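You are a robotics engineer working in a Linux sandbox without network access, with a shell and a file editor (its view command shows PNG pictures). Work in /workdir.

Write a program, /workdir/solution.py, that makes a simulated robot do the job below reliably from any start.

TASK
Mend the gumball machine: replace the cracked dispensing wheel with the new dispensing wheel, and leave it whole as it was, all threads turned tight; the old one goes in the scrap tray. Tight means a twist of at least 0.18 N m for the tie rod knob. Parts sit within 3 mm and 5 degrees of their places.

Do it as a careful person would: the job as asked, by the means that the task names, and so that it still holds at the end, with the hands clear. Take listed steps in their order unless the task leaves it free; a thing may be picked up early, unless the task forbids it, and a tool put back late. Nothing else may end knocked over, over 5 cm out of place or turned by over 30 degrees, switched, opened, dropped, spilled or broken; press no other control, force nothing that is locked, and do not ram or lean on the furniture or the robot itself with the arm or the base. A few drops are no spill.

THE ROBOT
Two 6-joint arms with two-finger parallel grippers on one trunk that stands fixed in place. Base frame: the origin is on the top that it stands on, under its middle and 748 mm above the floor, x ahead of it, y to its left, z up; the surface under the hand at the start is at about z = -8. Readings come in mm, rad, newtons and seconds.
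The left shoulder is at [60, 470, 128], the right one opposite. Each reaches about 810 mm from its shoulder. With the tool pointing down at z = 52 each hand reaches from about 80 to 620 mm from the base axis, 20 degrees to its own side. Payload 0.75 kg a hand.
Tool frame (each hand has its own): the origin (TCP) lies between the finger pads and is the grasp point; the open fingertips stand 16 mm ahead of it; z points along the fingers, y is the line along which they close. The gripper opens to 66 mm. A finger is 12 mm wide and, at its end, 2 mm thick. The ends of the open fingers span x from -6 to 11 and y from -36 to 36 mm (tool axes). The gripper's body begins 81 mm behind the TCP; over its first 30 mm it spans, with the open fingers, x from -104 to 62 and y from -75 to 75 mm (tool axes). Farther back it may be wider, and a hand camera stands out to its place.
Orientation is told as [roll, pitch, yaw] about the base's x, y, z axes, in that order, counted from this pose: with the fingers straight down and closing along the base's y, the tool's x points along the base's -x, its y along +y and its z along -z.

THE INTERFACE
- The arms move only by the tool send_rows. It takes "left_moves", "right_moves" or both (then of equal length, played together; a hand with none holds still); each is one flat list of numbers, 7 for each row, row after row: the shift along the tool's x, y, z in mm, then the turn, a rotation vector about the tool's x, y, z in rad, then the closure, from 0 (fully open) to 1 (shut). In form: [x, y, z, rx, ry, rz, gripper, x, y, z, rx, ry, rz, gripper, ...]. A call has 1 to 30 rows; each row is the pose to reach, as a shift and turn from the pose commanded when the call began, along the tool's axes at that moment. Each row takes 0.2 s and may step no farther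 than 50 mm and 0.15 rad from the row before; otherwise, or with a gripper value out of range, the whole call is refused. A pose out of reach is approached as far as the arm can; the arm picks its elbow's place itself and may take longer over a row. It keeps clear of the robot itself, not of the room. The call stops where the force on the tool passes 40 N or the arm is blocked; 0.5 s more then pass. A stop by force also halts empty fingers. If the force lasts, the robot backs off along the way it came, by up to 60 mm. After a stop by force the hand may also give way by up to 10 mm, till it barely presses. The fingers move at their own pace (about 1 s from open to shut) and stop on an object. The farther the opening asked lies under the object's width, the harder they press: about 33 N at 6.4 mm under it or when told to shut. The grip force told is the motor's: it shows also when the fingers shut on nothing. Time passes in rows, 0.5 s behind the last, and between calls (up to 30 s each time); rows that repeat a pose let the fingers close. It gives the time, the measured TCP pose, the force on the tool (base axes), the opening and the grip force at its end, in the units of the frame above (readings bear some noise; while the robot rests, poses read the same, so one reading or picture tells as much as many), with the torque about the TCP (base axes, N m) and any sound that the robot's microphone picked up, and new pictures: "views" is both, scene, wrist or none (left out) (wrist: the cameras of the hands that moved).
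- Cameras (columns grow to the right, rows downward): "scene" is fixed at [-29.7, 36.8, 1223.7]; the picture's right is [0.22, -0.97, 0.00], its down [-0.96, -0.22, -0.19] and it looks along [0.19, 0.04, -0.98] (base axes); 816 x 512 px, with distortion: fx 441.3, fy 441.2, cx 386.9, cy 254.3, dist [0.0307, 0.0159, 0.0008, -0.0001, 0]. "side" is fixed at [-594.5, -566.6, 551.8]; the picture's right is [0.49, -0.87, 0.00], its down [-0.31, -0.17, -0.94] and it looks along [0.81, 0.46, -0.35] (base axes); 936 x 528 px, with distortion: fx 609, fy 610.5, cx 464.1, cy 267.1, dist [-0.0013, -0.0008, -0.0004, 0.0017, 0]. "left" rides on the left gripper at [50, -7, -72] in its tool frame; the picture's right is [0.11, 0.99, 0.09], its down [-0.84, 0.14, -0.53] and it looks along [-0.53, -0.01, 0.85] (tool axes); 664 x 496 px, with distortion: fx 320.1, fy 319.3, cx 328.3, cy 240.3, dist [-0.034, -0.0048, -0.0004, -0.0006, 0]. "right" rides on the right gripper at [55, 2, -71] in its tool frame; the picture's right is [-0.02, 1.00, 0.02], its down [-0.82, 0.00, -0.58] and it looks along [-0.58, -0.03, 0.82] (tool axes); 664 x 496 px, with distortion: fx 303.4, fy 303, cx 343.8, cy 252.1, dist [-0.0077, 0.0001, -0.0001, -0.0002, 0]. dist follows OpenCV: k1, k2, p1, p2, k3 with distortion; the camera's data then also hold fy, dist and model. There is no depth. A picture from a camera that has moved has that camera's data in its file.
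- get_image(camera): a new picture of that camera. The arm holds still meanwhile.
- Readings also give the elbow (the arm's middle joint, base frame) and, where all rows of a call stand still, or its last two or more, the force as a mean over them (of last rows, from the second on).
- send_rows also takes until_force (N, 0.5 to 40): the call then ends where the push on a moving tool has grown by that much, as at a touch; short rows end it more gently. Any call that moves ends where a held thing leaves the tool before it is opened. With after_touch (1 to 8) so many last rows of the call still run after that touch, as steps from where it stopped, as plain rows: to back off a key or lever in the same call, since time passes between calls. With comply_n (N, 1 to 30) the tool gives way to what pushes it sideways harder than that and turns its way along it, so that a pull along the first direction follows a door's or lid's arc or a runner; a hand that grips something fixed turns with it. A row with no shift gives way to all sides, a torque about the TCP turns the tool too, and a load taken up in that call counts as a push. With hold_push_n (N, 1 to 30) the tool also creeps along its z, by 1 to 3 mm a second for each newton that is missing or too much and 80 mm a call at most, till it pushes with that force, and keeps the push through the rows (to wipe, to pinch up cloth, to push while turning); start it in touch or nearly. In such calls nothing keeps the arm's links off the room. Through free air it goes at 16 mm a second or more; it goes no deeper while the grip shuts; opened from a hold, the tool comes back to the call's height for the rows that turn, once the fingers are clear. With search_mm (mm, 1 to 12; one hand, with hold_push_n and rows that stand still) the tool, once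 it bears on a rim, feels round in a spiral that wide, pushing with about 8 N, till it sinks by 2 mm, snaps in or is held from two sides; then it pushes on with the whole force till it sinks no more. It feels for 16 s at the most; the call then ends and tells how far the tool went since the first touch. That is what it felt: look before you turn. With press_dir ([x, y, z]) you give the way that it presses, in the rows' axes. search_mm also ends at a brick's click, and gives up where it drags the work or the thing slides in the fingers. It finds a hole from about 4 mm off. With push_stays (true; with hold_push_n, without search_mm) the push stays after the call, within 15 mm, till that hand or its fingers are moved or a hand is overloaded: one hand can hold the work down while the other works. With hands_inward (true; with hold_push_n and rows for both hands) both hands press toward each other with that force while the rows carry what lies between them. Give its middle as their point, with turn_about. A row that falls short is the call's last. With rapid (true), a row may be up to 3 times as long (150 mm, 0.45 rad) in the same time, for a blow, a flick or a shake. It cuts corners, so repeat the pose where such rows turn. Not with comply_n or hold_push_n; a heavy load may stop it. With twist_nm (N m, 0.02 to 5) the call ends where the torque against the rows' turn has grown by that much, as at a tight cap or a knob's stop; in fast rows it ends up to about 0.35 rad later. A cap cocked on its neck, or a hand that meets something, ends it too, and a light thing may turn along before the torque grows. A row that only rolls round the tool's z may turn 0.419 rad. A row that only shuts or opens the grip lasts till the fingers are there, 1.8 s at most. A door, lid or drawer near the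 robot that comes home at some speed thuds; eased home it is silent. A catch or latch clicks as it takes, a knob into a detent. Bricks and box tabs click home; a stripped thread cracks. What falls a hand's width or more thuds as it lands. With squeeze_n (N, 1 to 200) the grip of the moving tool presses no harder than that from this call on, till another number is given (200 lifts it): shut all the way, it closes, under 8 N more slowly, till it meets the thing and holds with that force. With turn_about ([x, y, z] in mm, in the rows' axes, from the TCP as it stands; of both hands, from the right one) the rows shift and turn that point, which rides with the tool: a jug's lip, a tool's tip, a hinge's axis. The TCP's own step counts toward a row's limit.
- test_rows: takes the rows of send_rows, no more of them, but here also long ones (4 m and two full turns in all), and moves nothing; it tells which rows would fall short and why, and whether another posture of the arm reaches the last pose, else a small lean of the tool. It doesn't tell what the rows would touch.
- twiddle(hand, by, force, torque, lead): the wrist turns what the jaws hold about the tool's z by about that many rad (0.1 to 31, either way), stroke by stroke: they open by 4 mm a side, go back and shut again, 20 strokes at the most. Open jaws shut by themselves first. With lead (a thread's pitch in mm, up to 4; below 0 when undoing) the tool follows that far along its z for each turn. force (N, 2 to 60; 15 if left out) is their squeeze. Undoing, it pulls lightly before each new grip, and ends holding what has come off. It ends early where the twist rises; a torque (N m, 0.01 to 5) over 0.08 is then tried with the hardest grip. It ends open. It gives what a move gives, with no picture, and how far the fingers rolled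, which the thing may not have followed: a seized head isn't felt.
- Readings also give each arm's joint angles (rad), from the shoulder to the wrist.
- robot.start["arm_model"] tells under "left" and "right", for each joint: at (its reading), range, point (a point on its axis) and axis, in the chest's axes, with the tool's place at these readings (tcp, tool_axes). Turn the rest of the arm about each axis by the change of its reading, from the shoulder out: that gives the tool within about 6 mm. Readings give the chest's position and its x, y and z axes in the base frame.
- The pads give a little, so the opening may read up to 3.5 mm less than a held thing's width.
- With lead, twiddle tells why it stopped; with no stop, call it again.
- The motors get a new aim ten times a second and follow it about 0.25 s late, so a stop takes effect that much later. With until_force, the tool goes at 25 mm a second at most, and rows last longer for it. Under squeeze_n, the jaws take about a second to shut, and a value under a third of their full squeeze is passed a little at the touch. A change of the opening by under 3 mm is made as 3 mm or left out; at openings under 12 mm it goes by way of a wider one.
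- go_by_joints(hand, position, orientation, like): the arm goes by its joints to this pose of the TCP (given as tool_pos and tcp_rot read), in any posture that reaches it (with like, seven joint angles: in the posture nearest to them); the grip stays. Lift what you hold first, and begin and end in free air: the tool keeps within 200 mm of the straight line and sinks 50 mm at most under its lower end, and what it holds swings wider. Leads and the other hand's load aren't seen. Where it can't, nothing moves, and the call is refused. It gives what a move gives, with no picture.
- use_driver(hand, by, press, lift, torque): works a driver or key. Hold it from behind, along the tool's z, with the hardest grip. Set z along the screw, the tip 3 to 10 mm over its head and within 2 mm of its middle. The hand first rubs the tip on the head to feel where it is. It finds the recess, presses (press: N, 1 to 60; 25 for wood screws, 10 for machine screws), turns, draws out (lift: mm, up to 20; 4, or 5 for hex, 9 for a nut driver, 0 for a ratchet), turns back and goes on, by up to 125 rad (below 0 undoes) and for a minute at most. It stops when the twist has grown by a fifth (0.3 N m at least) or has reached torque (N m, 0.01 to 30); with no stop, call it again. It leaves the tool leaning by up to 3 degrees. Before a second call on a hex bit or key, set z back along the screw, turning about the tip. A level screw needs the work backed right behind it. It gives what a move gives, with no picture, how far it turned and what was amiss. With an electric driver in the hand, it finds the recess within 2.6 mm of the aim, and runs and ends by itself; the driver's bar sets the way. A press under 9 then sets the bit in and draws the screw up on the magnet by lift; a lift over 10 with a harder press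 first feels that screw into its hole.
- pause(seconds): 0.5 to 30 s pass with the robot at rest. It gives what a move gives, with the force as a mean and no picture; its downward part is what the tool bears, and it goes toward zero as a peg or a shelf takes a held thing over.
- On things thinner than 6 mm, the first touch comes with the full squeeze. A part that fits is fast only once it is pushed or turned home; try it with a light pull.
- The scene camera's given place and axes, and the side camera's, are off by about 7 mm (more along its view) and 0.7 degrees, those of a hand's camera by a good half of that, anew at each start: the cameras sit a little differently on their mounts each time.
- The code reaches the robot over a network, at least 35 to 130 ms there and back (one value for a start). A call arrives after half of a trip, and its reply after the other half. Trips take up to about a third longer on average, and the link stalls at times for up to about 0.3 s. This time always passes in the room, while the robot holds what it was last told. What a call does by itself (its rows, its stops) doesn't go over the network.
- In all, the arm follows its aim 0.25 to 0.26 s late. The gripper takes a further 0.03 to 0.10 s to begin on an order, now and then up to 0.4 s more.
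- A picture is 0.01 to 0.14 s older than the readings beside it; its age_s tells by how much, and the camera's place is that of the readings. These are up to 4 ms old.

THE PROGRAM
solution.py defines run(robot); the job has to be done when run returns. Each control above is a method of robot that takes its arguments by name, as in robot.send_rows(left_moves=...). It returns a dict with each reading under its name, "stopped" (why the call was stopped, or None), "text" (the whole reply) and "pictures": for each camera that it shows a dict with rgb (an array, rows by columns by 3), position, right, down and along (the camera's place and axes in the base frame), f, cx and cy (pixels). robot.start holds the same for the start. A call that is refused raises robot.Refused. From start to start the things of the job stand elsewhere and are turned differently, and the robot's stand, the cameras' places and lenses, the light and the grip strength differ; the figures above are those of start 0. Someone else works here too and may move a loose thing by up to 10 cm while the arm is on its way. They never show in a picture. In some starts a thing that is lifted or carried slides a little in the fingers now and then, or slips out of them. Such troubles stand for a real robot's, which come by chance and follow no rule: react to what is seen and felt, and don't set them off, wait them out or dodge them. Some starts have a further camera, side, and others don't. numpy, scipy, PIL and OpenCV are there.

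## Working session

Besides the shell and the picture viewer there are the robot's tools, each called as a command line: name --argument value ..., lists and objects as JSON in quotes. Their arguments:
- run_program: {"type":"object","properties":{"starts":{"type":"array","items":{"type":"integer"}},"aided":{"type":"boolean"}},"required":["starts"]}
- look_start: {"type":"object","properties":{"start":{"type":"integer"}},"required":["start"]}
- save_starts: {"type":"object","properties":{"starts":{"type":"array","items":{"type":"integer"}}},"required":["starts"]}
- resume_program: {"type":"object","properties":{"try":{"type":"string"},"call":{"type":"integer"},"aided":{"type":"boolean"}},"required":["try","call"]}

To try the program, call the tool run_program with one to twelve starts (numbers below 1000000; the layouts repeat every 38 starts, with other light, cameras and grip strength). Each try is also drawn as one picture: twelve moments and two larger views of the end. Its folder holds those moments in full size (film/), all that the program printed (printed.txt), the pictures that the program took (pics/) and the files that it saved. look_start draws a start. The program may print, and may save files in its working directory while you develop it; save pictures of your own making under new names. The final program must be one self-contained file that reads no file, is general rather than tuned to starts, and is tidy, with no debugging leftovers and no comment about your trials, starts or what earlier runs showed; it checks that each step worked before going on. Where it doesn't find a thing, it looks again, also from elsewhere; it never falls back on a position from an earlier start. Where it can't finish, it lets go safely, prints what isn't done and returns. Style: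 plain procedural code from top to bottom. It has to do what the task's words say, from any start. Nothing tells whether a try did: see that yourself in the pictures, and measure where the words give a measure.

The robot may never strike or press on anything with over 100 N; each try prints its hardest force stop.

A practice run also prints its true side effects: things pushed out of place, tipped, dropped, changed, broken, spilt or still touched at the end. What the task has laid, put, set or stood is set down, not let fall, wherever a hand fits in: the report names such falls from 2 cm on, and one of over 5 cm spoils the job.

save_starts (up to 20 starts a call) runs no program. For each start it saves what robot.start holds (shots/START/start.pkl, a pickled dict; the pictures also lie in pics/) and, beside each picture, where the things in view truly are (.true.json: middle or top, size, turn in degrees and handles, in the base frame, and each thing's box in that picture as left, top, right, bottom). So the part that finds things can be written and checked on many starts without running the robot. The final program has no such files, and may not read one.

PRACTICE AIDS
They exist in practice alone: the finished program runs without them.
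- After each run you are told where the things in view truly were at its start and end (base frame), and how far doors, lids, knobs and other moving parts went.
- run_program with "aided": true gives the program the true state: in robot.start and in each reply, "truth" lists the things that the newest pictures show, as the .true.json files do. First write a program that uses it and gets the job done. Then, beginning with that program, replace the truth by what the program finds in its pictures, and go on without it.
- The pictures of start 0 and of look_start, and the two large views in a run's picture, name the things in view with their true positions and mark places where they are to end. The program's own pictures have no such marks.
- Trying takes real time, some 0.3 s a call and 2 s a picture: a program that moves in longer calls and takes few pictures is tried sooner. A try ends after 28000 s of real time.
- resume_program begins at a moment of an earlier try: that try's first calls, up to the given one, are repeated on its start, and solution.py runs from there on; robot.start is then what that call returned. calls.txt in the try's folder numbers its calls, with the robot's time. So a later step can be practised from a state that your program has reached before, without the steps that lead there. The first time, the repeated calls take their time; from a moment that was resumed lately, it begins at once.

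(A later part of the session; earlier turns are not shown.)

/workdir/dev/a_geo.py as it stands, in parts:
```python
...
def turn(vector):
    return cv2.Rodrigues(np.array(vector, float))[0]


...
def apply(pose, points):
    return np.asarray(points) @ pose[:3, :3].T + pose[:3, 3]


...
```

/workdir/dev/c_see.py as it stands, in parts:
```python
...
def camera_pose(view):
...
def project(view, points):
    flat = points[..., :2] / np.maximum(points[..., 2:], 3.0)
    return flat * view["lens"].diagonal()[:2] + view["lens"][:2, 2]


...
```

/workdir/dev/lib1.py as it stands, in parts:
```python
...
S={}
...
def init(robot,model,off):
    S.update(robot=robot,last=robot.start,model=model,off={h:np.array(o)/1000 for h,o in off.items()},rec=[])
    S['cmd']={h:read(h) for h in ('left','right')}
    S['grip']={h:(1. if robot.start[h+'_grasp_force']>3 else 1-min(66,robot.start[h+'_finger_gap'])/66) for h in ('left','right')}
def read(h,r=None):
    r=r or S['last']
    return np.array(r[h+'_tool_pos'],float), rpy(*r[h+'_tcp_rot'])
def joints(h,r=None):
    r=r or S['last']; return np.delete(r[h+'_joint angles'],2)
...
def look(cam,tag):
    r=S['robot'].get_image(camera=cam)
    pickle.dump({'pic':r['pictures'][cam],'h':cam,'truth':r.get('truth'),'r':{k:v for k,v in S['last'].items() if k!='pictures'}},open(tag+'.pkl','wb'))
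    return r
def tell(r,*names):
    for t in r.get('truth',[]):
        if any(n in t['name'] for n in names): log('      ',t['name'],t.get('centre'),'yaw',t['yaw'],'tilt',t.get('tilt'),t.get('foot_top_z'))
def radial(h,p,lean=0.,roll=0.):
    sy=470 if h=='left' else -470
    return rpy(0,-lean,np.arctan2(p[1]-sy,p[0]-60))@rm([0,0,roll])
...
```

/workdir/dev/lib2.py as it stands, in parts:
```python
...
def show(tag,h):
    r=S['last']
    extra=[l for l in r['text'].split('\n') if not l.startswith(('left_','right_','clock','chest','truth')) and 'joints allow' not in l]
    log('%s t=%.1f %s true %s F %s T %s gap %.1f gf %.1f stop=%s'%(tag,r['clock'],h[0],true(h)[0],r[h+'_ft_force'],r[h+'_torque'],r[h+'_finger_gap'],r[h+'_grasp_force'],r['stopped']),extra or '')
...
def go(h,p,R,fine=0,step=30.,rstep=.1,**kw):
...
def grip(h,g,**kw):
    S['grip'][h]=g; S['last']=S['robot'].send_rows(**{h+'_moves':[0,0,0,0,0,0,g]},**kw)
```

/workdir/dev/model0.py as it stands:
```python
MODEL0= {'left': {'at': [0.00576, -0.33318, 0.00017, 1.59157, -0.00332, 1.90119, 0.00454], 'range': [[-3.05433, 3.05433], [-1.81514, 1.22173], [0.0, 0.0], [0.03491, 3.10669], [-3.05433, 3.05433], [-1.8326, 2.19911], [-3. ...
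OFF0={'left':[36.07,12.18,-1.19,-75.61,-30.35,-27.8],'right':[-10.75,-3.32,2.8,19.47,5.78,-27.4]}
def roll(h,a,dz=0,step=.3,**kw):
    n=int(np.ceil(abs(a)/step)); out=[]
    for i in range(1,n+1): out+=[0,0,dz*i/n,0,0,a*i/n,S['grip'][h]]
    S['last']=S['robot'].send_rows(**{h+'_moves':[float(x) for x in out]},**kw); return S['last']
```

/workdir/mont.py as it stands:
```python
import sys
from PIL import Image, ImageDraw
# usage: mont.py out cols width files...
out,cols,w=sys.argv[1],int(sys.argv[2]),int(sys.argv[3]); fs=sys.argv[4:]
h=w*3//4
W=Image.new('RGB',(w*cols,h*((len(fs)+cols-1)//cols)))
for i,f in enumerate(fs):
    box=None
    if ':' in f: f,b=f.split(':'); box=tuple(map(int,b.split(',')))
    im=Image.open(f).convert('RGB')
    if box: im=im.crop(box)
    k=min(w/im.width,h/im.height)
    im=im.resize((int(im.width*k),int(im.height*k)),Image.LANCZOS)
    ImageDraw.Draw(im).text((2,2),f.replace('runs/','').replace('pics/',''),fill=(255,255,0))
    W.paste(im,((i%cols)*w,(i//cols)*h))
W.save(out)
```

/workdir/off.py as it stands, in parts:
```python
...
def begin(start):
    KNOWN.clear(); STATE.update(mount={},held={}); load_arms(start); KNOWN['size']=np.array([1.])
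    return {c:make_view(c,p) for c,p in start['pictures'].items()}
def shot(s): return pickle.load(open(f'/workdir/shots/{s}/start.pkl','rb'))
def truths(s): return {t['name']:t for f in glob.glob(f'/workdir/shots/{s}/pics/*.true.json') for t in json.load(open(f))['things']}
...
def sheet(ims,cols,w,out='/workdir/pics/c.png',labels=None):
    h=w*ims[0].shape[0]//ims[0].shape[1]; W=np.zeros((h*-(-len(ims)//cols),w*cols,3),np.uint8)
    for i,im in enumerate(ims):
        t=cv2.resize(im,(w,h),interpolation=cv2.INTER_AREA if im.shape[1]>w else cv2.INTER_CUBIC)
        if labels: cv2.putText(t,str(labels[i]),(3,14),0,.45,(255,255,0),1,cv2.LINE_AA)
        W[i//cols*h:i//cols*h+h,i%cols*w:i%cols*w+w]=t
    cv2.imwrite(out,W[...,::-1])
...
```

```bash
cd /workdir && grep -v "new disp" runs/014_start0/log.txt | grep -v fine | cut -c1-250 | sed 's/stop=None//'; tail -1 runs/014_start0/calls.txt
```

```text
shut t=478.6 r true [195.5 -28.5 268.4] F [1.6, 2.5, 0.1] T [0.03, -0.1, 0.02] gap 30.0 gf 32.8  
rolled 1.52 t=481.6 r true [195.9 -28.7 268. ] F [1.6, 5.2, 0.0] T [-0.11, -0.16, 0.09] gap 30.0 gf 32.8  
       tie rod knob [196.0, -29.0, 193.0] yaw -77.0 tilt 0 [116.0, 270.0]
open t=483.7 r true [196.3 -28.1 267.6] F [1.2, 3.8, 2.9] T [-0.04, 0.05, 0.01] gap 53.0 gf 0.1  
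shut t=489.4 r true [196.2 -28.3 266.7] F [0.4, 1.0, 2.0] T [-0.12, 0.04, 0.09] gap 30.0 gf 33.4  
rolled 1.51 t=492.4 r true [195.7 -27.9 266.3] F [-1.1, -3.4, 1.1] T [0.38, -0.12, 0.06] gap 30.0 gf 32.6  
       tie rod knob [196.0, -29.0, 193.0] yaw 111.0 tilt 0 [116.0, 270.0]
open t=493.5 r true [195.9 -28.2 265.5] F [-1.2, -1.7, -0.9] T [0.06, 0.04, 0.07] gap 53.0 gf 0.0  
shut t=499.0 r true [195.3 -28.2 268. ] F [1.9, 5.9, 0.2] T [-0.04, 0.04, 0.07] gap 30.0 gf 33.6  
rolled 1.52 t=502.0 r true [196.1 -28.5 267.6] F [3.7, 10.3, 5.6] T [-0.49, -0.05, 0.06] gap 30.0 gf 33.1  
       tie rod knob [196.0, -29.0, 192.0] yaw -61.0 tilt 0 [115.0, 269.0]
open t=503.2 r true [194.5 -28.3 267.5] F [2.8, 8.1, 2.9] T [-0.05, -0.02, 0.07] gap 53.0 gf 0.1  
shut t=509.1 r true [196.3 -28.1 266.7] F [0.0, 2.7, 7.6] T [0.07, -0.04, 0.03] gap 30.0 gf 32.8  
rolled 1.52 t=512.1 r true [195.7 -28.2 266.3] F [1.1, 5.8, 10.6] T [-0.44, 0.06, 0.06] gap 30.0 gf 33.3  
       tie rod knob [196.0, -29.0, 192.0] yaw 128.0 tilt 0 [115.0, 268.0]
open t=513.3 r true [196.3 -28.  264.1] F [-0.2, 2.7, 2.9] T [-0.04, 0.0, 0.08] gap 53.0 gf 0.0  
shut t=519.0 r true [195.9 -28.2 265.2] F [0.9, 4.9, 0.9] T [0.07, 0.01, 0.09] gap 30.0 gf 33.4  
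rolled 1.51 t=522.0 r true [195.9 -28.2 264.8] F [0.5, 3.0, -1.1] T [-0.07, -0.16, 0.08] gap 30.0 gf 32.8  
       tie rod knob [196.0, -29.0, 191.0] yaw -44.0 tilt 0 [114.0, 268.0]
open t=523.2 r true [196.  -28.3 264.1] F [2.1, 7.4, 3.7] T [0.02, 0.01, 0.1] gap 53.0 gf 0.1  
shut t=529.0 r true [196.3 -28.5 268.3] F [-0.6, -1.3, 0.3] T [-0.11, -0.06, -0.07] gap 30.0 gf 32.9  
rolled 1.52 t=531.9 r true [195.4 -28.1 267.7] F [-0.5, 0.0, 0.9] T [0.06, -0.18, 0.07] gap 30.0 gf 32.9  
       tie rod knob [196.0, -29.0, 191.0] yaw 145.0 tilt 0 [114.0, 267.0]
open t=533.2 r true [195.2 -28.8 263.5] F [0.4, 1.7, 1.6] T [-0.07, 0.01, 0.03] gap 53.0 gf 0.1  
shut t=538.9 r true [194.5 -28.1 267.5] F [3.1, 5.9, 0.6] T [-0.02, -0.03, 0.02] gap 29.6 gf 32.8  
rolled 1.52 t=541.9 r true [196.5 -28.6 267.3] F [4.1, 10.2, 4.3] T [-0.51, -0.08, 0.05] gap 29.6 gf 33.3  
       tie rod knob [196.0, -29.0, 190.0] yaw -27.0 tilt 0 [113.0, 267.0]
open t=544.0 r true [197.  -27.9 266.6] F [2.1, 4.7, 2.8] T [-0.03, 0.07, 0.02] gap 52.6 gf 0.0  
shut t=549.5 r true [196.1 -28.5 266.7] F [-2.2, -5.4, 0.1] T [-0.05, -0.1, 0.04] gap 30.0 gf 33.2  
rolled 1.52 t=552.5 r true [195.5 -28.3 266.3] F [-3.2, -9.0, -0.4] T [0.37, -0.18, 0.08] gap 30.0 gf 33.4  
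       tie rod knob [196.0, -29.0, 190.0] yaw 161.0 tilt 0 [113.0, 266.0]
open t=553.6 r true [196.6 -26.3 266. ] F [1.2, 4.2, 2.9] T [-0.05, 0.09, 0.05] gap 53.0 gf 0.1  
shut t=559.4 r true [195.8 -28.8 267.7] F [2.2, 5.2, 0.1] T [-0.42, 0.07, -0.01] gap 30.0 gf 32.6  
rolled 1.51 t=562.4 r true [195.5 -28.3 267.1] F [4.3, 9.1, 4.9] T [-0.48, -0.01, 0.11] gap 30.0 gf 33.7  
       tie rod knob [196.0, -29.0, 189.0] yaw -10.0 tilt 0 [112.0, 266.0]
open t=563.6 r true [195.6 -28.1 266.9] F [1.7, 8.4, 2.8] T [-0.11, -0.04, 0.05] gap 53.0 gf 0.0  
shut t=569.4 r true [196.5 -28.6 262.5] F [0.0, -0.6, -0.3] T [-0.31, 0.17, 0.02] gap 30.0 gf 33.5  
rolled 1.52 t=572.4 r true [195.1 -28.2 262.1] F [0.8, -1.7, 0.3] T [-0.27, -0.13, 0.05] gap 30.0 gf 33.2  
       tie rod knob [196.0, -29.0, 188.0] yaw 178.0 tilt 0 [112.0, 265.0]
open t=573.5 r true [195.5 -28.2 261.4] F [0.1, 1.9, 1.9] T [-0.05, 0.02, -0.02] gap 53.0 gf 0.1  
shut t=579.3 r true [196.2 -28.5 264.3] F [0.0, -1.2, 0.0] T [0.09, 0.06, 0.06] gap 30.0 gf 33.3  
rolled 1.52 t=582.4 r true [195.2 -28.2 264. ] F [1.6, 3.7, 0.5] T [-0.45, 0.02, 0.12] gap 30.0 gf 32.7  
       tie rod knob [196.0, -29.0, 188.0] yaw 7.0 tilt 0 [111.0, 265.0]
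open t=583.7 r true [195.4 -27.2 264.2] F [1.8, 6.0, 2.1] T [-0.06, -0.01, 0.03] gap 53.0 gf 0.2  
shut t=589.2 r true [197.9 -29.1 268.2] F [-1.7, -3.6, -0.4] T [0.3, -0.13, 0.07] gap 30.0 gf 33.1  
rolled 1.53 t=592.4 r true [193.8 -27.9 267.8] F [0.8, 0.8, 4.9] T [-0.31, -0.01, 0.07] gap 30.0 gf 33.0  
       tie rod knob [196.0, -29.0, 187.0] yaw -164.0 tilt 0 [111.0, 264.0]
open t=593.6 r true [194.4 -28.1 268.1] F [-0.5, -0.7, -0.1] T [0.04, 0.01, 0.02] gap 53.0 gf 0.1  
shut t=599.4 r true [198.8 -29.5 262.9] F [0.0, 1.7, 2.0] T [-0.04, 0.1, 0.07] gap 30.0 gf 32.6  
rolled 1.52 t=602.4 r true [192.9 -27.6 262.5] F [-1.7, 1.1, 2.5] T [-0.27, 0.01, 0.1] gap 30.0 gf 33.4  
       tie rod knob [196.0, -29.0, 187.0] yaw 24.0 tilt 0 [110.0, 264.0]
open t=603.6 r true [194.4 -28.8 261.7] F [-0.8, -2.3, -1.3] T [0.09, 0.0, 0.05] gap 53.0 gf 0.0  
shut t=609.2 r true [195.  -28.6 264.5] F [0.1, 4.4, 0.8] T [0.02, -0.02, 0.05] gap 30.0 gf 33.0  
rolled 1.51 t=612.2 r true [196.1 -28.6 264.3] F [2.6, 7.4, 2.7] T [-0.07, -0.14, 0.07] gap 30.0 gf 32.8  
       tie rod knob [196.0, -29.0, 186.0] yaw -147.0 tilt 0 [110.0, 263.0]
open t=613.5 r true [195.3 -29.1 264. ] F [2.1, 6.4, 2.0] T [0.03, -0.07, 0.05] gap 53.0 gf 0.0  
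shut t=619.1 r true [196.5 -28.7 264.1] F [0.0, -2.2, 1.0] T [-0.2, 0.01, -0.01] gap 30.0 gf 33.4  
rolled 0.23 t=621.8 r true [196.2 -27.8 263.4] F [-1.1, -3.2, -5.9] T [0.32, 0.08, -0.29] gap 30.0 gf 33.2 stop=stopped in row 9 (right hand): the torque grew by the amount asked; the commanded pose is now the measured one ['stopped in row 9 (right h
       tie rod knob [196.0, -29.0, 186.0] yaw 125.0 tilt 0 [109.0, 263.0]
open t=623.3 r true [195.7 -26.9 263.5] F [0.5, 2.7, 1.5] T [-0.04, 0.02, -0.05] gap 53.0 gf 0.0  
543 625.0 s send_rows
```

```bash
cd /workdir && tail -8 runs/014_start0/calls.txt; cat > dev/e13.py <<'E'
def run(robot):
    init(robot,MODEL0,OFF0)
    h='right'; K=np.array([196,-29,262.]); R=radial(h,K,0,-1.5); S['grip'][h]=.2
    go(h,K,R,1,step=8)
    grip(h,1.); show('shut',h); roll(h,1.,0); 
    for i in range(26):
        r=roll(h,.06,0); show('rolled %.3f %.3f'%(-.5+.06*(i+1),joints(h)[5]),h)
        if i%2: tell(look('left','t%d'%i),'rod','new')
    grip(h,.2); show('open',h);tell(look('left','t%d'%i),'rod','new')
E
cat dev/lib1.py dev/lib2.py dev/model0.py dev/e13.py > solution.py
```

```text
536 616.3 s send_rows
537 617.1 s send_rows
538 617.9 s send_rows
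539 619.1 s send_rows
540 621.8 s send_rows
541 621.9 s get_image
542 623.3 s send_rows
543 625.0 s send_rows
```

resume_program --try "014_start0" --call 536 --aided true

```text
start 0: the program ran to its end; ended at 644 s after 45 calls; force stops 0; side effects: the hand isn't clear of gum lid; picture: runs/015_start0/film.png
truly, at the start (base frame, mm): new dispensing wheel middle [32.0, -213.0, 9.0], turned -104.0 degrees; machine globe middle [196.0, -27.0, 161.0], turned -96.0 degrees; machine lid middle [196.0, -27.0, 227.0], turned -96.0 degrees; tie rod knob middle [196.0, -27.0, 186.0], turned -96.0 degrees; cracked dispensing wheel middle [196.0, -27.0, 102.0], turned -96.0 degrees; gum scrap top [213.0, -340.0, -4.0], turned -79.0 degrees; scrap tray middle [213.0, -340.0, 9.0], turned -79.0 degrees; machine leaflet middle [538.0, -232.0, 117.0], turned -98.0 degrees
truly, at the end (base frame, mm): new dispensing wheel middle [195.0, -28.0, 102.0], turned -96.0 degrees; machine globe middle [195.0, -30.0, 161.0], turned -94.0 degrees; machine lid middle [196.0, -30.0, 227.0], turned -93.0 degrees; tie rod knob middle [196.0, -29.0, 186.0], turned 108.0 degrees; cracked dispensing wheel middle [217.0, -336.0, 12.0], turned -127.0 degrees; gum scrap top [213.0, -340.0, -4.0], turned -79.0 degrees; machine body middle [191.0, -28.0, 57.0], turned -96.0 degrees; scrap tray middle [213.0, -340.0, 9.0], turned -79.0 degrees; machine leaflet middle [538.0, -232.0, 117.0], turned -98.0 degrees
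```

```bash
cd /workdir && cat runs/015_start0/log.txt | grep -v fine | cut -c1-250 | sed 's/stop=None//; s/tilt.*//; s/t=.*F /F/; s/gap.*gf//'
```

```text
shut F[1.5, 5.2, 8.4] T [-0.13, 0.06, 0.07]  32.8  
rolled -0.440 -0.419 F[-1.6, -2.2, 1.1] T [0.11, -0.43, 0.09]  32.7  
rolled -0.380 -0.358 F[-1.3, -0.9, 1.2] T [0.07, -0.43, 0.04]  33.1  
       new dispensing wheel [195.0, -28.0, 102.0] yaw -96.0 
       tie rod knob [196.0, -29.0, 186.0] yaw 148.0 
rolled -0.320 -0.295 F[-0.1, -1.4, 1.2] T [0.08, -0.46, 0.11]  33.0  
rolled -0.260 -0.236 F[-1.9, -1.5, 0.9] T [0.05, -0.42, 0.07]  33.1  
       new dispensing wheel [195.0, -28.0, 102.0] yaw -96.0 
       tie rod knob [196.0, -29.0, 186.0] yaw 142.0 
rolled -0.200 -0.178 F[-1.4, -1.3, 0.0] T [0.04, -0.47, 0.06]  32.5  
rolled -0.140 -0.120 F[-0.9, -1.0, 0.2] T [0.03, -0.41, 0.15]  32.5  
       new dispensing wheel [195.0, -28.0, 102.0] yaw -96.0 
       tie rod knob [196.0, -29.0, 186.0] yaw 135.0 
rolled -0.080 -0.061 F[-1.6, -1.4, 1.0] T [0.01, -0.41, 0.18]  33.1  
rolled -0.020 -0.002 F[-0.9, -0.4, 1.1] T [-0.02, -0.4, 0.26]  33.2  
       new dispensing wheel [195.0, -28.0, 102.0] yaw -96.0 
       tie rod knob [196.0, -29.0, 186.0] yaw 128.0 
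rolled 0.040 0.054 F[-0.5, 0.0, 0.1] T [-0.04, -0.38, 0.25]  33.2  
rolled 0.100 0.112 F[-1.8, -3.0, -0.2] T [0.19, -0.12, 0.36]  33.4  
       new dispensing wheel [195.0, -28.0, 102.0] yaw -96.0 
       tie rod knob [196.0, -29.0, 186.0] yaw 122.0 
rolled 0.160 0.175 F[-0.6, -3.5, 0.3] T [0.07, -0.26, 0.46]  33.5  
rolled 0.220 0.229 F[0.6, -4.2, -0.7] T [0.1, -0.12, 0.43]  33.3  
       new dispensing wheel [195.0, -28.0, 102.0] yaw -96.0 
       tie rod knob [196.0, -29.0, 186.0] yaw 116.0 
rolled 0.280 0.288 F[0.8, 0.0, 2.5] T [-0.03, 0.02, 0.48]  33.3  
rolled 0.340 0.353 F[-1.3, -4.8, 0.2] T [0.05, -0.11, 0.45]  33.0  
       new dispensing wheel [195.0, -28.0, 102.0] yaw -96.0 
       tie rod knob [196.0, -29.0, 186.0] yaw 114.0 
rolled 0.400 0.414 F[3.0, 3.9, 8.6] T [-0.12, -0.04, 0.55]  32.9  
rolled 0.460 0.469 F[-0.1, -3.4, 0.8] T [0.07, -0.08, 0.56]  33.3  
       new dispensing wheel [195.0, -28.0, 102.0] yaw -96.0 
       tie rod knob [196.0, -29.0, 186.0] yaw 112.0 
rolled 0.520 0.527 F[2.0, 3.6, 9.5] T [-0.23, -0.02, 0.61]  33.7  
rolled 0.580 0.588 F[0.7, -0.9, 7.6] T [-0.17, -0.09, 0.58]  33.2  
       new dispensing wheel [195.0, -28.0, 102.0] yaw -96.0 
       tie rod knob [196.0, -29.0, 186.0] yaw 109.0 
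rolled 0.640 0.654 F[-0.2, -2.3, 0.1] T [0.04, 0.01, 0.53]  33.2  
rolled 0.700 0.712 F[0.6, 0.7, 3.8] T [0.08, -0.08, 0.43]  33.0  
       new dispensing wheel [195.0, -28.0, 102.0] yaw -96.0 
       tie rod knob [196.0, -29.0, 186.0] yaw 109.0 
rolled 0.760 0.773 F[-0.6, -2.9, 0.2] T [-0.01, -0.11, 0.39]  32.8  
rolled 0.820 0.829 F[0.8, 1.7, 4.0] T [-0.11, 0.0, 0.51]  33.6  
       new dispensing wheel [195.0, -28.0, 102.0] yaw -96.0 
       tie rod knob [196.0, -29.0, 186.0] yaw 109.0 
rolled 0.880 0.888 F[1.8, 2.1, 7.5] T [-0.15, 0.02, 0.59]  33.3  
rolled 0.940 0.949 F[1.3, 2.5, 2.7] T [-0.03, 0.01, 0.52]  32.7  
       new dispensing wheel [195.0, -28.0, 102.0] yaw -96.0 
       tie rod knob [196.0, -29.0, 186.0] yaw 108.0 
rolled 1.000 1.014 F[0.0, 1.6, 5.0] T [-0.23, -0.08, 0.48]  33.1  
rolled 1.060 1.077 F[2.0, 4.4, 8.9] T [-0.23, -0.01, 0.37]  32.9  
       new dispensing wheel [195.0, -28.0, 102.0] yaw -96.0 
       tie rod knob [196.0, -29.0, 186.0] yaw 108.0 
open F[0.4, -1.7, -0.1] T [0.06, 0.03, 0.09]  0.1  
       new dispensing wheel [195.0, -28.0, 102.0] yaw -96.0 
       tie rod knob [196.0, -29.0, 186.0] yaw 108.0 
```

```bash
cd /workdir
python3 - <<'E'
exec(open('/workdir/off.py').read())
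for s in range(40):
    T=truths(s); m=np.array(T['tie rod knob']['centre'][:2]) if 'tie rod knob' in T else None
    w=np.array(T['new dispensing wheel']['centre'][:2]); t=np.array(T['scrap tray']['centre'][:2]); L=T.get('machine leaflet')
    def dl(p):
        if not L: return -1
        q=turn(-np.radians(L['yaw'])*UP)[:2,:2]@(p-L['centre'][:2]); return np.linalg.norm(np.maximum(np.abs(q)-np.array(L['size'][:2])/2,0))
    n=np.linalg.norm
    print(s,'m',m,'rL %d rR %d'%(n(m-[60,470]),n(m-[60,-470])),'w',w,'w-m %d w-mast %d w-t %d'%(n(w-m),n(w),n(w-t)),'t',t,'t-m %d'%n(t-m),'leaf: m %d t %d w %d'%(dl(m),dl(t),dl(w)),T['tie rod knob']['size'],T['new dispensing wheel']['size'][::2],T['machine lid']['size'][::2],T['scrap tray']['size'])
E
python3 mont.py pics/c.png 2 900 shots/14/pics/*side.png shots/14/pics/*scene.png shots/3/pics/*side.png shots/22/pics/*side.png
```

```text
0 m [196. -27.] rL 515 rR 463 w [  32. -213.] w-m 247 w-mast 215 w-t 221 t [ 213. -340.] t-m 313 leaf: m 276 t 215 w 412 [31.0, 31.0, 154.0] [83.0, 32.0] [71.0, 28.0] [142.0, 119.0, 34.0]
1 m [186.  39.] rL 449 rR 524 w [  -6. -199.] w-m 305 w-mast 199 w-t 237 t [ 231. -211.] t-m 254 leaf: m 137 t 147 w 375 [27.0, 27.0, 132.0] [72.0, 28.0] [61.0, 24.0] [139.0, 111.0, 37.0]
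2 m [201. -22.] rL 511 rR 469 w [  12. -236.] w-m 285 w-mast 236 w-t 245 t [ 254. -279.] t-m 262 leaf: m 272 t 188 w 433 [29.0, 29.0, 141.0] [76.0, 30.0] [65.0, 26.0] [145.0, 116.0, 35.0]
3 m [149.  10.] rL 468 rR 488 w [268. 180.] w-m 207 w-mast 322 w-t 186 t [105. 270.] t-m 263 leaf: m -1 t -1 w -1 [28.0, 28.0, 138.0] [75.0, 29.0] [64.0, 25.0] [145.0, 120.0, 36.0]
4 m [156.   1.] rL 478 rR 480 w [  42. -194.] w-m 225 w-mast 198 w-t 170 t [ 196. -266.] t-m 269 leaf: m 182 t 123 w 267 [30.0, 30.0, 148.0] [80.0, 31.0] [68.0, 27.0] [159.0, 121.0, 33.0]
5 m [170. -22.] rL 504 rR 461 w [  30. -311.] w-m 321 w-mast 312 w-t 203 t [ 229. -268.] t-m 252 leaf: m 124 t 104 w 308 [31.0, 31.0, 152.0] [82.0, 32.0] [70.0, 28.0] [155.0, 113.0, 34.0]
6 m [200.  81.] rL 413 rR 568 w [  64. -194.] w-m 306 w-mast 204 w-t 164 t [ 228. -187.] t-m 269 leaf: m 221 t 151 w 312 [27.0, 27.0, 133.0] [72.0, 28.0] [61.0, 24.0] [141.0, 120.0, 32.0]
7 m [194.  49.] rL 441 rR 536 w [   7. -165.] w-m 284 w-mast 165 w-t 188 t [ 182. -236.] t-m 285 leaf: m 198 t 88 w 277 [31.0, 31.0, 151.0] [82.0, 32.0] [70.0, 28.0] [140.0, 117.0, 36.0]
8 m [195. -23.] rL 511 rR 466 w [  40. -273.] w-m 294 w-mast 275 w-t 197 t [ 236. -294.] t-m 274 leaf: m 119 t 97 w 291 [28.0, 28.0, 136.0] [74.0, 29.0] [63.0, 25.0] [142.0, 117.0, 38.0]
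9 m [202.   0.] rL 490 rR 490 w [  85. -147.] w-m 187 w-mast 169 w-t 159 t [ 204. -253.] t-m 253 leaf: m 241 t 149 w 295 [29.0, 29.0, 142.0] [77.0, 30.0] [66.0, 26.0] [149.0, 111.0, 36.0]
10 m [168. -45.] rL 526 rR 438 w [   8. -307.] w-m 306 w-mast 307 w-t 187 t [ 195. -310.] t-m 266 leaf: m 202 t 99 w 279 [27.0, 27.0, 132.0] [72.0, 28.0] [61.0, 24.0] [140.0, 115.0, 33.0]
11 m [198. -43.] rL 531 rR 448 w [ 115. -177.] w-m 157 w-mast 211 w-t 184 t [ 227. -323.] t-m 281 leaf: m 219 t 135 w 271 [30.0, 30.0, 148.0] [80.0, 31.0] [68.0, 27.0] [151.0, 128.0, 33.0]
12 m [153.  -6.] rL 485 rR 473 w [  63. -213.] w-m 225 w-mast 222 w-t 148 t [ 205. -257.] t-m 256 leaf: m 186 t 152 w 291 [31.0, 31.0, 153.0] [83.0, 32.0] [71.0, 28.0] [139.0, 120.0, 37.0]
13 m [185.  35.] rL 452 rR 520 w [ 178. -137.] w-m 172 w-mast 224 w-t 174 t [  30. -230.] t-m 307 leaf: m 208 t 372 w 216 [28.0, 28.0, 136.0] [74.0, 29.0] [63.0, 25.0] [145.0, 116.0, 35.0]
14 m [185.  52.] rL 436 rR 536 w [  33. -113.] w-m 224 w-mast 117 w-t 169 t [ 188. -181.] t-m 233 leaf: m 172 t 181 w 332 [29.0, 29.0, 140.0] [76.0, 30.0] [65.0, 26.0] [157.0, 124.0, 34.0]
15 m [193. -19.] rL 506 rR 470 w [ 100. -312.] w-m 307 w-mast 327 w-t 150 t [ 250. -305.] t-m 291 leaf: m 158 t 134 w 278 [28.0, 28.0, 139.0] [75.0, 29.0] [64.0, 25.0] [150.0, 117.0, 34.0]
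16 m [188.  -8.] rL 494 rR 479 w [  81. -197.] w-m 217 w-mast 213 w-t 146 t [ 223. -235.] t-m 229 leaf: m 283 t 198 w 345 [30.0, 30.0, 146.0] [79.0, 31.0] [68.0, 27.0] [160.0, 121.0, 35.0]
17 m [186. -59.] rL 543 rR 429 w [  75. -295.] w-m 260 w-mast 304 w-t 182 t [ 257. -300.] t-m 251 leaf: m 250 t 154 w 335 [30.0, 30.0, 146.0] [79.0, 31.0] [67.0, 27.0] [144.0, 123.0, 36.0]
18 m [199. -15.] rL 504 rR 475 w [  52. -177.] w-m 218 w-mast 184 w-t 151 t [ 203. -188.] t-m 173 leaf: m 194 t 191 w 341 [30.0, 30.0, 149.0] [81.0, 31.0] [69.0, 27.0] [145.0, 114.0, 37.0]
19 m [160.  10.] rL 470 rR 490 w [  46. -164.] w-m 208 w-mast 170 w-t 163 t [ 174. -266.] t-m 276 leaf: m 201 t 192 w 313 [29.0, 29.0, 143.0] [78.0, 30.0] [66.0, 26.0] [159.0, 119.0, 36.0]
20 m [180.  14.] rL 471 rR 498 w [ 142. -109.] w-m 128 w-mast 179 w-t 158 t [ 181. -263.] t-m 277 leaf: m 151 t 132 w 149 [29.0, 29.0, 143.0] [78.0, 30.0] [66.0, 26.0] [146.0, 112.0, 34.0]
21 m [143. -14.] rL 491 rR 463 w [  72. -291.] w-m 285 w-mast 299 w-t 115 t [ 187. -292.] t-m 281 leaf: m 241 t 170 w 285 [28.0, 28.0, 136.0] [74.0, 29.0] [63.0, 25.0] [148.0, 125.0, 34.0]
22 m [172.  -2.] rL 485 rR 481 w [  16. -198.] w-m 250 w-mast 198 w-t 203 t [ 210. -261.] t-m 261 leaf: m 243 t 140 w 343 [29.0, 29.0, 141.0] [77.0, 30.0] [65.0, 26.0] [154.0, 119.0, 36.0]
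23 m [207.  70.] rL 426 rR 559 w [  40. -127.] w-m 258 w-mast 133 w-t 191 t [ 219. -195.] t-m 265 leaf: m 112 t 116 w 287 [27.0, 27.0, 131.0] [71.0, 28.0] [61.0, 24.0] [144.0, 118.0, 37.0]
24 m [147.  17.] rL 461 rR 494 w [  28. -198.] w-m 245 w-mast 199 w-t 164 t [ 181. -259.] t-m 278 leaf: m 220 t 152 w 312 [30.0, 30.0, 149.0] [81.0, 31.0] [69.0, 27.0] [160.0, 119.0, 38.0]
25 m [182.  25.] rL 461 rR 509 w [  79. -202.] w-m 249 w-mast 216 w-t 187 t [ 262. -245.] t-m 281 leaf: m 131 t 96 w 269 [30.0, 30.0, 149.0] [81.0, 31.0] [69.0, 27.0] [147.0, 118.0, 37.0]
26 m [167. -33.] rL 514 rR 449 w [  27. -274.] w-m 278 w-mast 275 w-t 187 t [ 212. -304.] t-m 274 leaf: m 198 t 143 w 327 [28.0, 28.0, 136.0] [74.0, 29.0] [63.0, 25.0] [149.0, 111.0, 35.0]
27 m [175.  16.] rL 468 rR 499 w [  39. -129.] w-m 198 w-mast 134 w-t 205 t [ 205. -250.] t-m 267 leaf: m 202 t 140 w 319 [27.0, 27.0, 132.0] [72.0, 28.0] [61.0, 24.0] [160.0, 123.0, 38.0]
28 m [187.   0.] rL 486 rR 486 w [  98. -224.] w-m 241 w-mast 244 w-t 139 t [ 232. -263.] t-m 266 leaf: m 212 t 178 w 310 [29.0, 29.0, 141.0] [76.0, 30.0] [65.0, 26.0] [142.0, 126.0, 35.0]
29 m [160.  10.] rL 470 rR 490 w [   5. -156.] w-m 227 w-mast 156 w-t 202 t [ 183. -253.] t-m 264 leaf: m 171 t 190 w 350 [28.0, 28.0, 137.0] [74.0, 29.0] [63.0, 25.0] [148.0, 128.0, 37.0]
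30 m [190. -41.] rL 527 rR 448 w [  49. -235.] w-m 239 w-mast 240 w-t 190 t [ 225. -309.] t-m 270 leaf: m 177 t 182 w 344 [28.0, 28.0, 135.0] [73.0, 29.0] [62.0, 25.0] [152.0, 128.0, 36.0]
31 m [194.  56.] rL 435 rR 542 w [   5. -159.] w-m 286 w-mast 159 w-t 172 t [ 174. -127.] t-m 184 leaf: m 266 t 290 w 459 [27.0, 27.0, 131.0] [71.0, 28.0] [61.0, 24.0] [155.0, 119.0, 34.0]
32 m [173.  74.] rL 411 rR 555 w [  -3. -144.] w-m 280 w-mast 144 w-t 229 t [ 214. -219.] t-m 295 leaf: m 223 t 127 w 354 [30.0, 30.0, 147.0] [80.0, 31.0] [68.0, 27.0] [146.0, 114.0, 33.0]
33 m [147.   4.] rL 474 rR 481 w [  45. -190.] w-m 219 w-mast 195 w-t 159 t [ 177. -280.] t-m 285 leaf: m 200 t 135 w 277 [30.0, 30.0, 147.0] [80.0, 31.0] [68.0, 27.0] [142.0, 119.0, 38.0]
34 m [186. -38.] rL 523 rR 450 w [  54. -283.] w-m 278 w-mast 288 w-t 182 t [ 236. -301.] t-m 267 leaf: m 146 t 96 w 278 [31.0, 31.0, 152.0] [82.0, 32.0] [70.0, 28.0] [145.0, 118.0, 36.0]
35 m [187.  29.] rL 458 rR 514 w [ 91. -96.] w-m 157 w-mast 132 w-t 181 t [ 219. -225.] t-m 256 leaf: m 171 t 179 w 285 [27.0, 27.0, 132.0] [72.0, 28.0] [61.0, 24.0] [145.0, 112.0, 33.0]
36 m [169. -30.] rL 511 rR 453 w [  24. -264.] w-m 275 w-mast 265 w-t 194 t [ 217. -285.] t-m 259 leaf: m 155 t 125 w 316 [30.0, 30.0, 149.0] [81.0, 31.0] [69.0, 27.0] [155.0, 117.0, 37.0]
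37 m [176. -36.] rL 519 rR 449 w [  33. -299.] w-m 299 w-mast 300 w-t 137 t [ 170. -313.] t-m 277 leaf: m 111 t 164 w 294 [30.0, 30.0, 145.0] [79.0, 31.0] [67.0, 27.0] [139.0, 117.0, 34.0]
38 m [196. -27.] rL 515 rR 463 w [  32. -213.] w-m 247 w-mast 215 w-t 221 t [ 213. -340.] t-m 313 leaf: m 276 t 215 w 412 [31.0, 31.0, 154.0] [83.0, 32.0] [71.0, 28.0] [142.0, 119.0, 34.0]
39 m [186.  39.] rL 449 rR 524 w [  -6. -199.] w-m 305 w-mast 199 w-t 237 t [ 231. -211.] t-m 254 leaf: m 137 t 147 w 375 [27.0, 27.0, 132.0] [72.0, 28.0] [61.0, 24.0] [139.0, 111.0, 37.0]
```

View /workdir/pics/c.png

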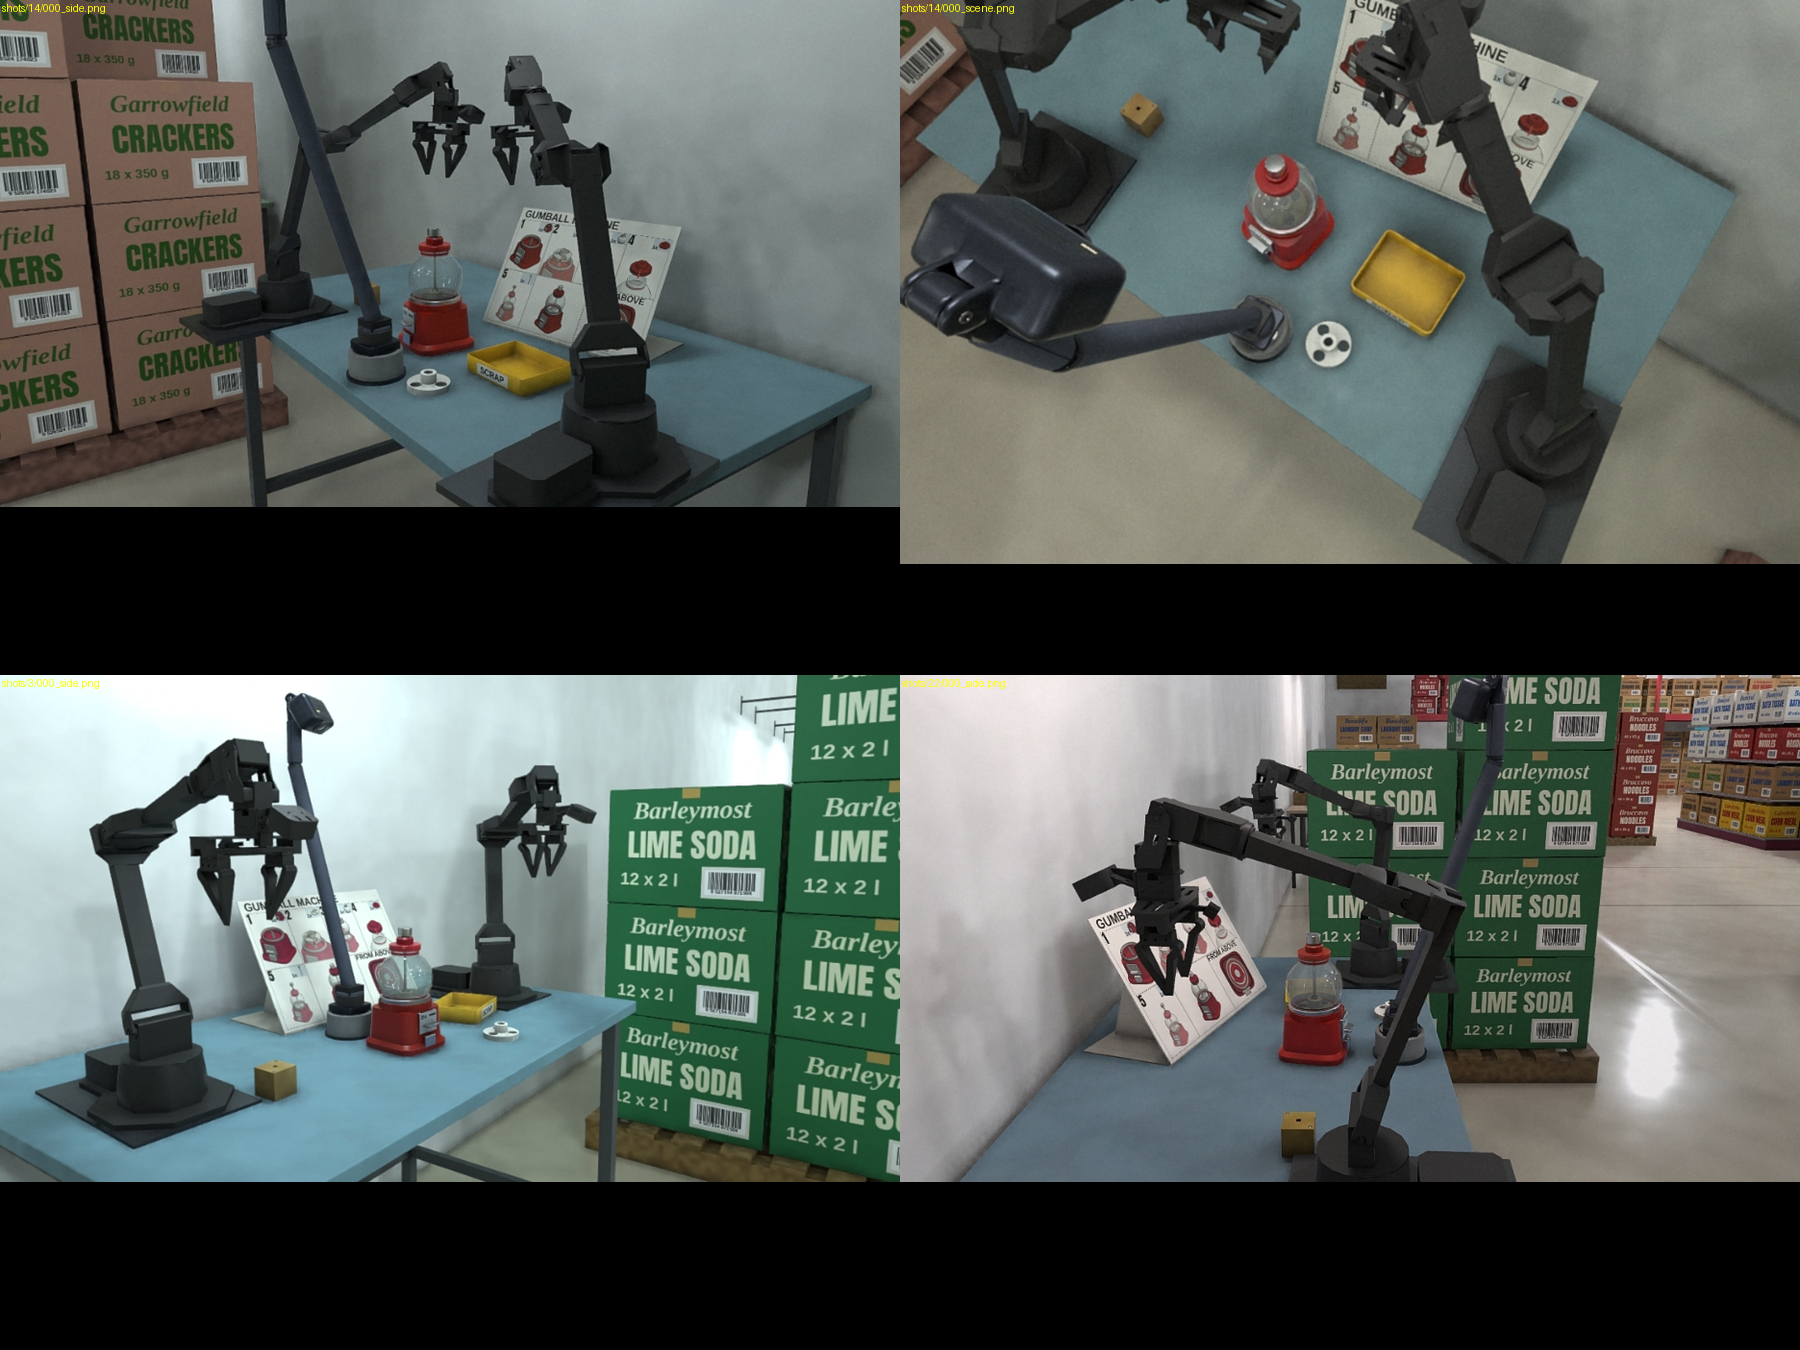

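```bash
cd /workdir && python3 - <<'E'
exec(open('/workdir/off.py').read())
ims=[];L=[]
for s in (0,1,3,5,7,9,14,17,20,23,27,32):
    V=begin(shot(s))
    for c in ('side','scene'):
        v=V[c]; im=v['rgb'].copy(); P=project(v,apply(np.linalg.inv(camera_pose(v)),[[0,0,0],[0,0,120],[-140,0,640]]))
        cv2.polylines(im,[P.astype(np.int32)],False,(0,255,0),2); ims.append(im); L.append(s)
sheet(ims,6,310,labels=L)
E
```

```text
(no output)
```

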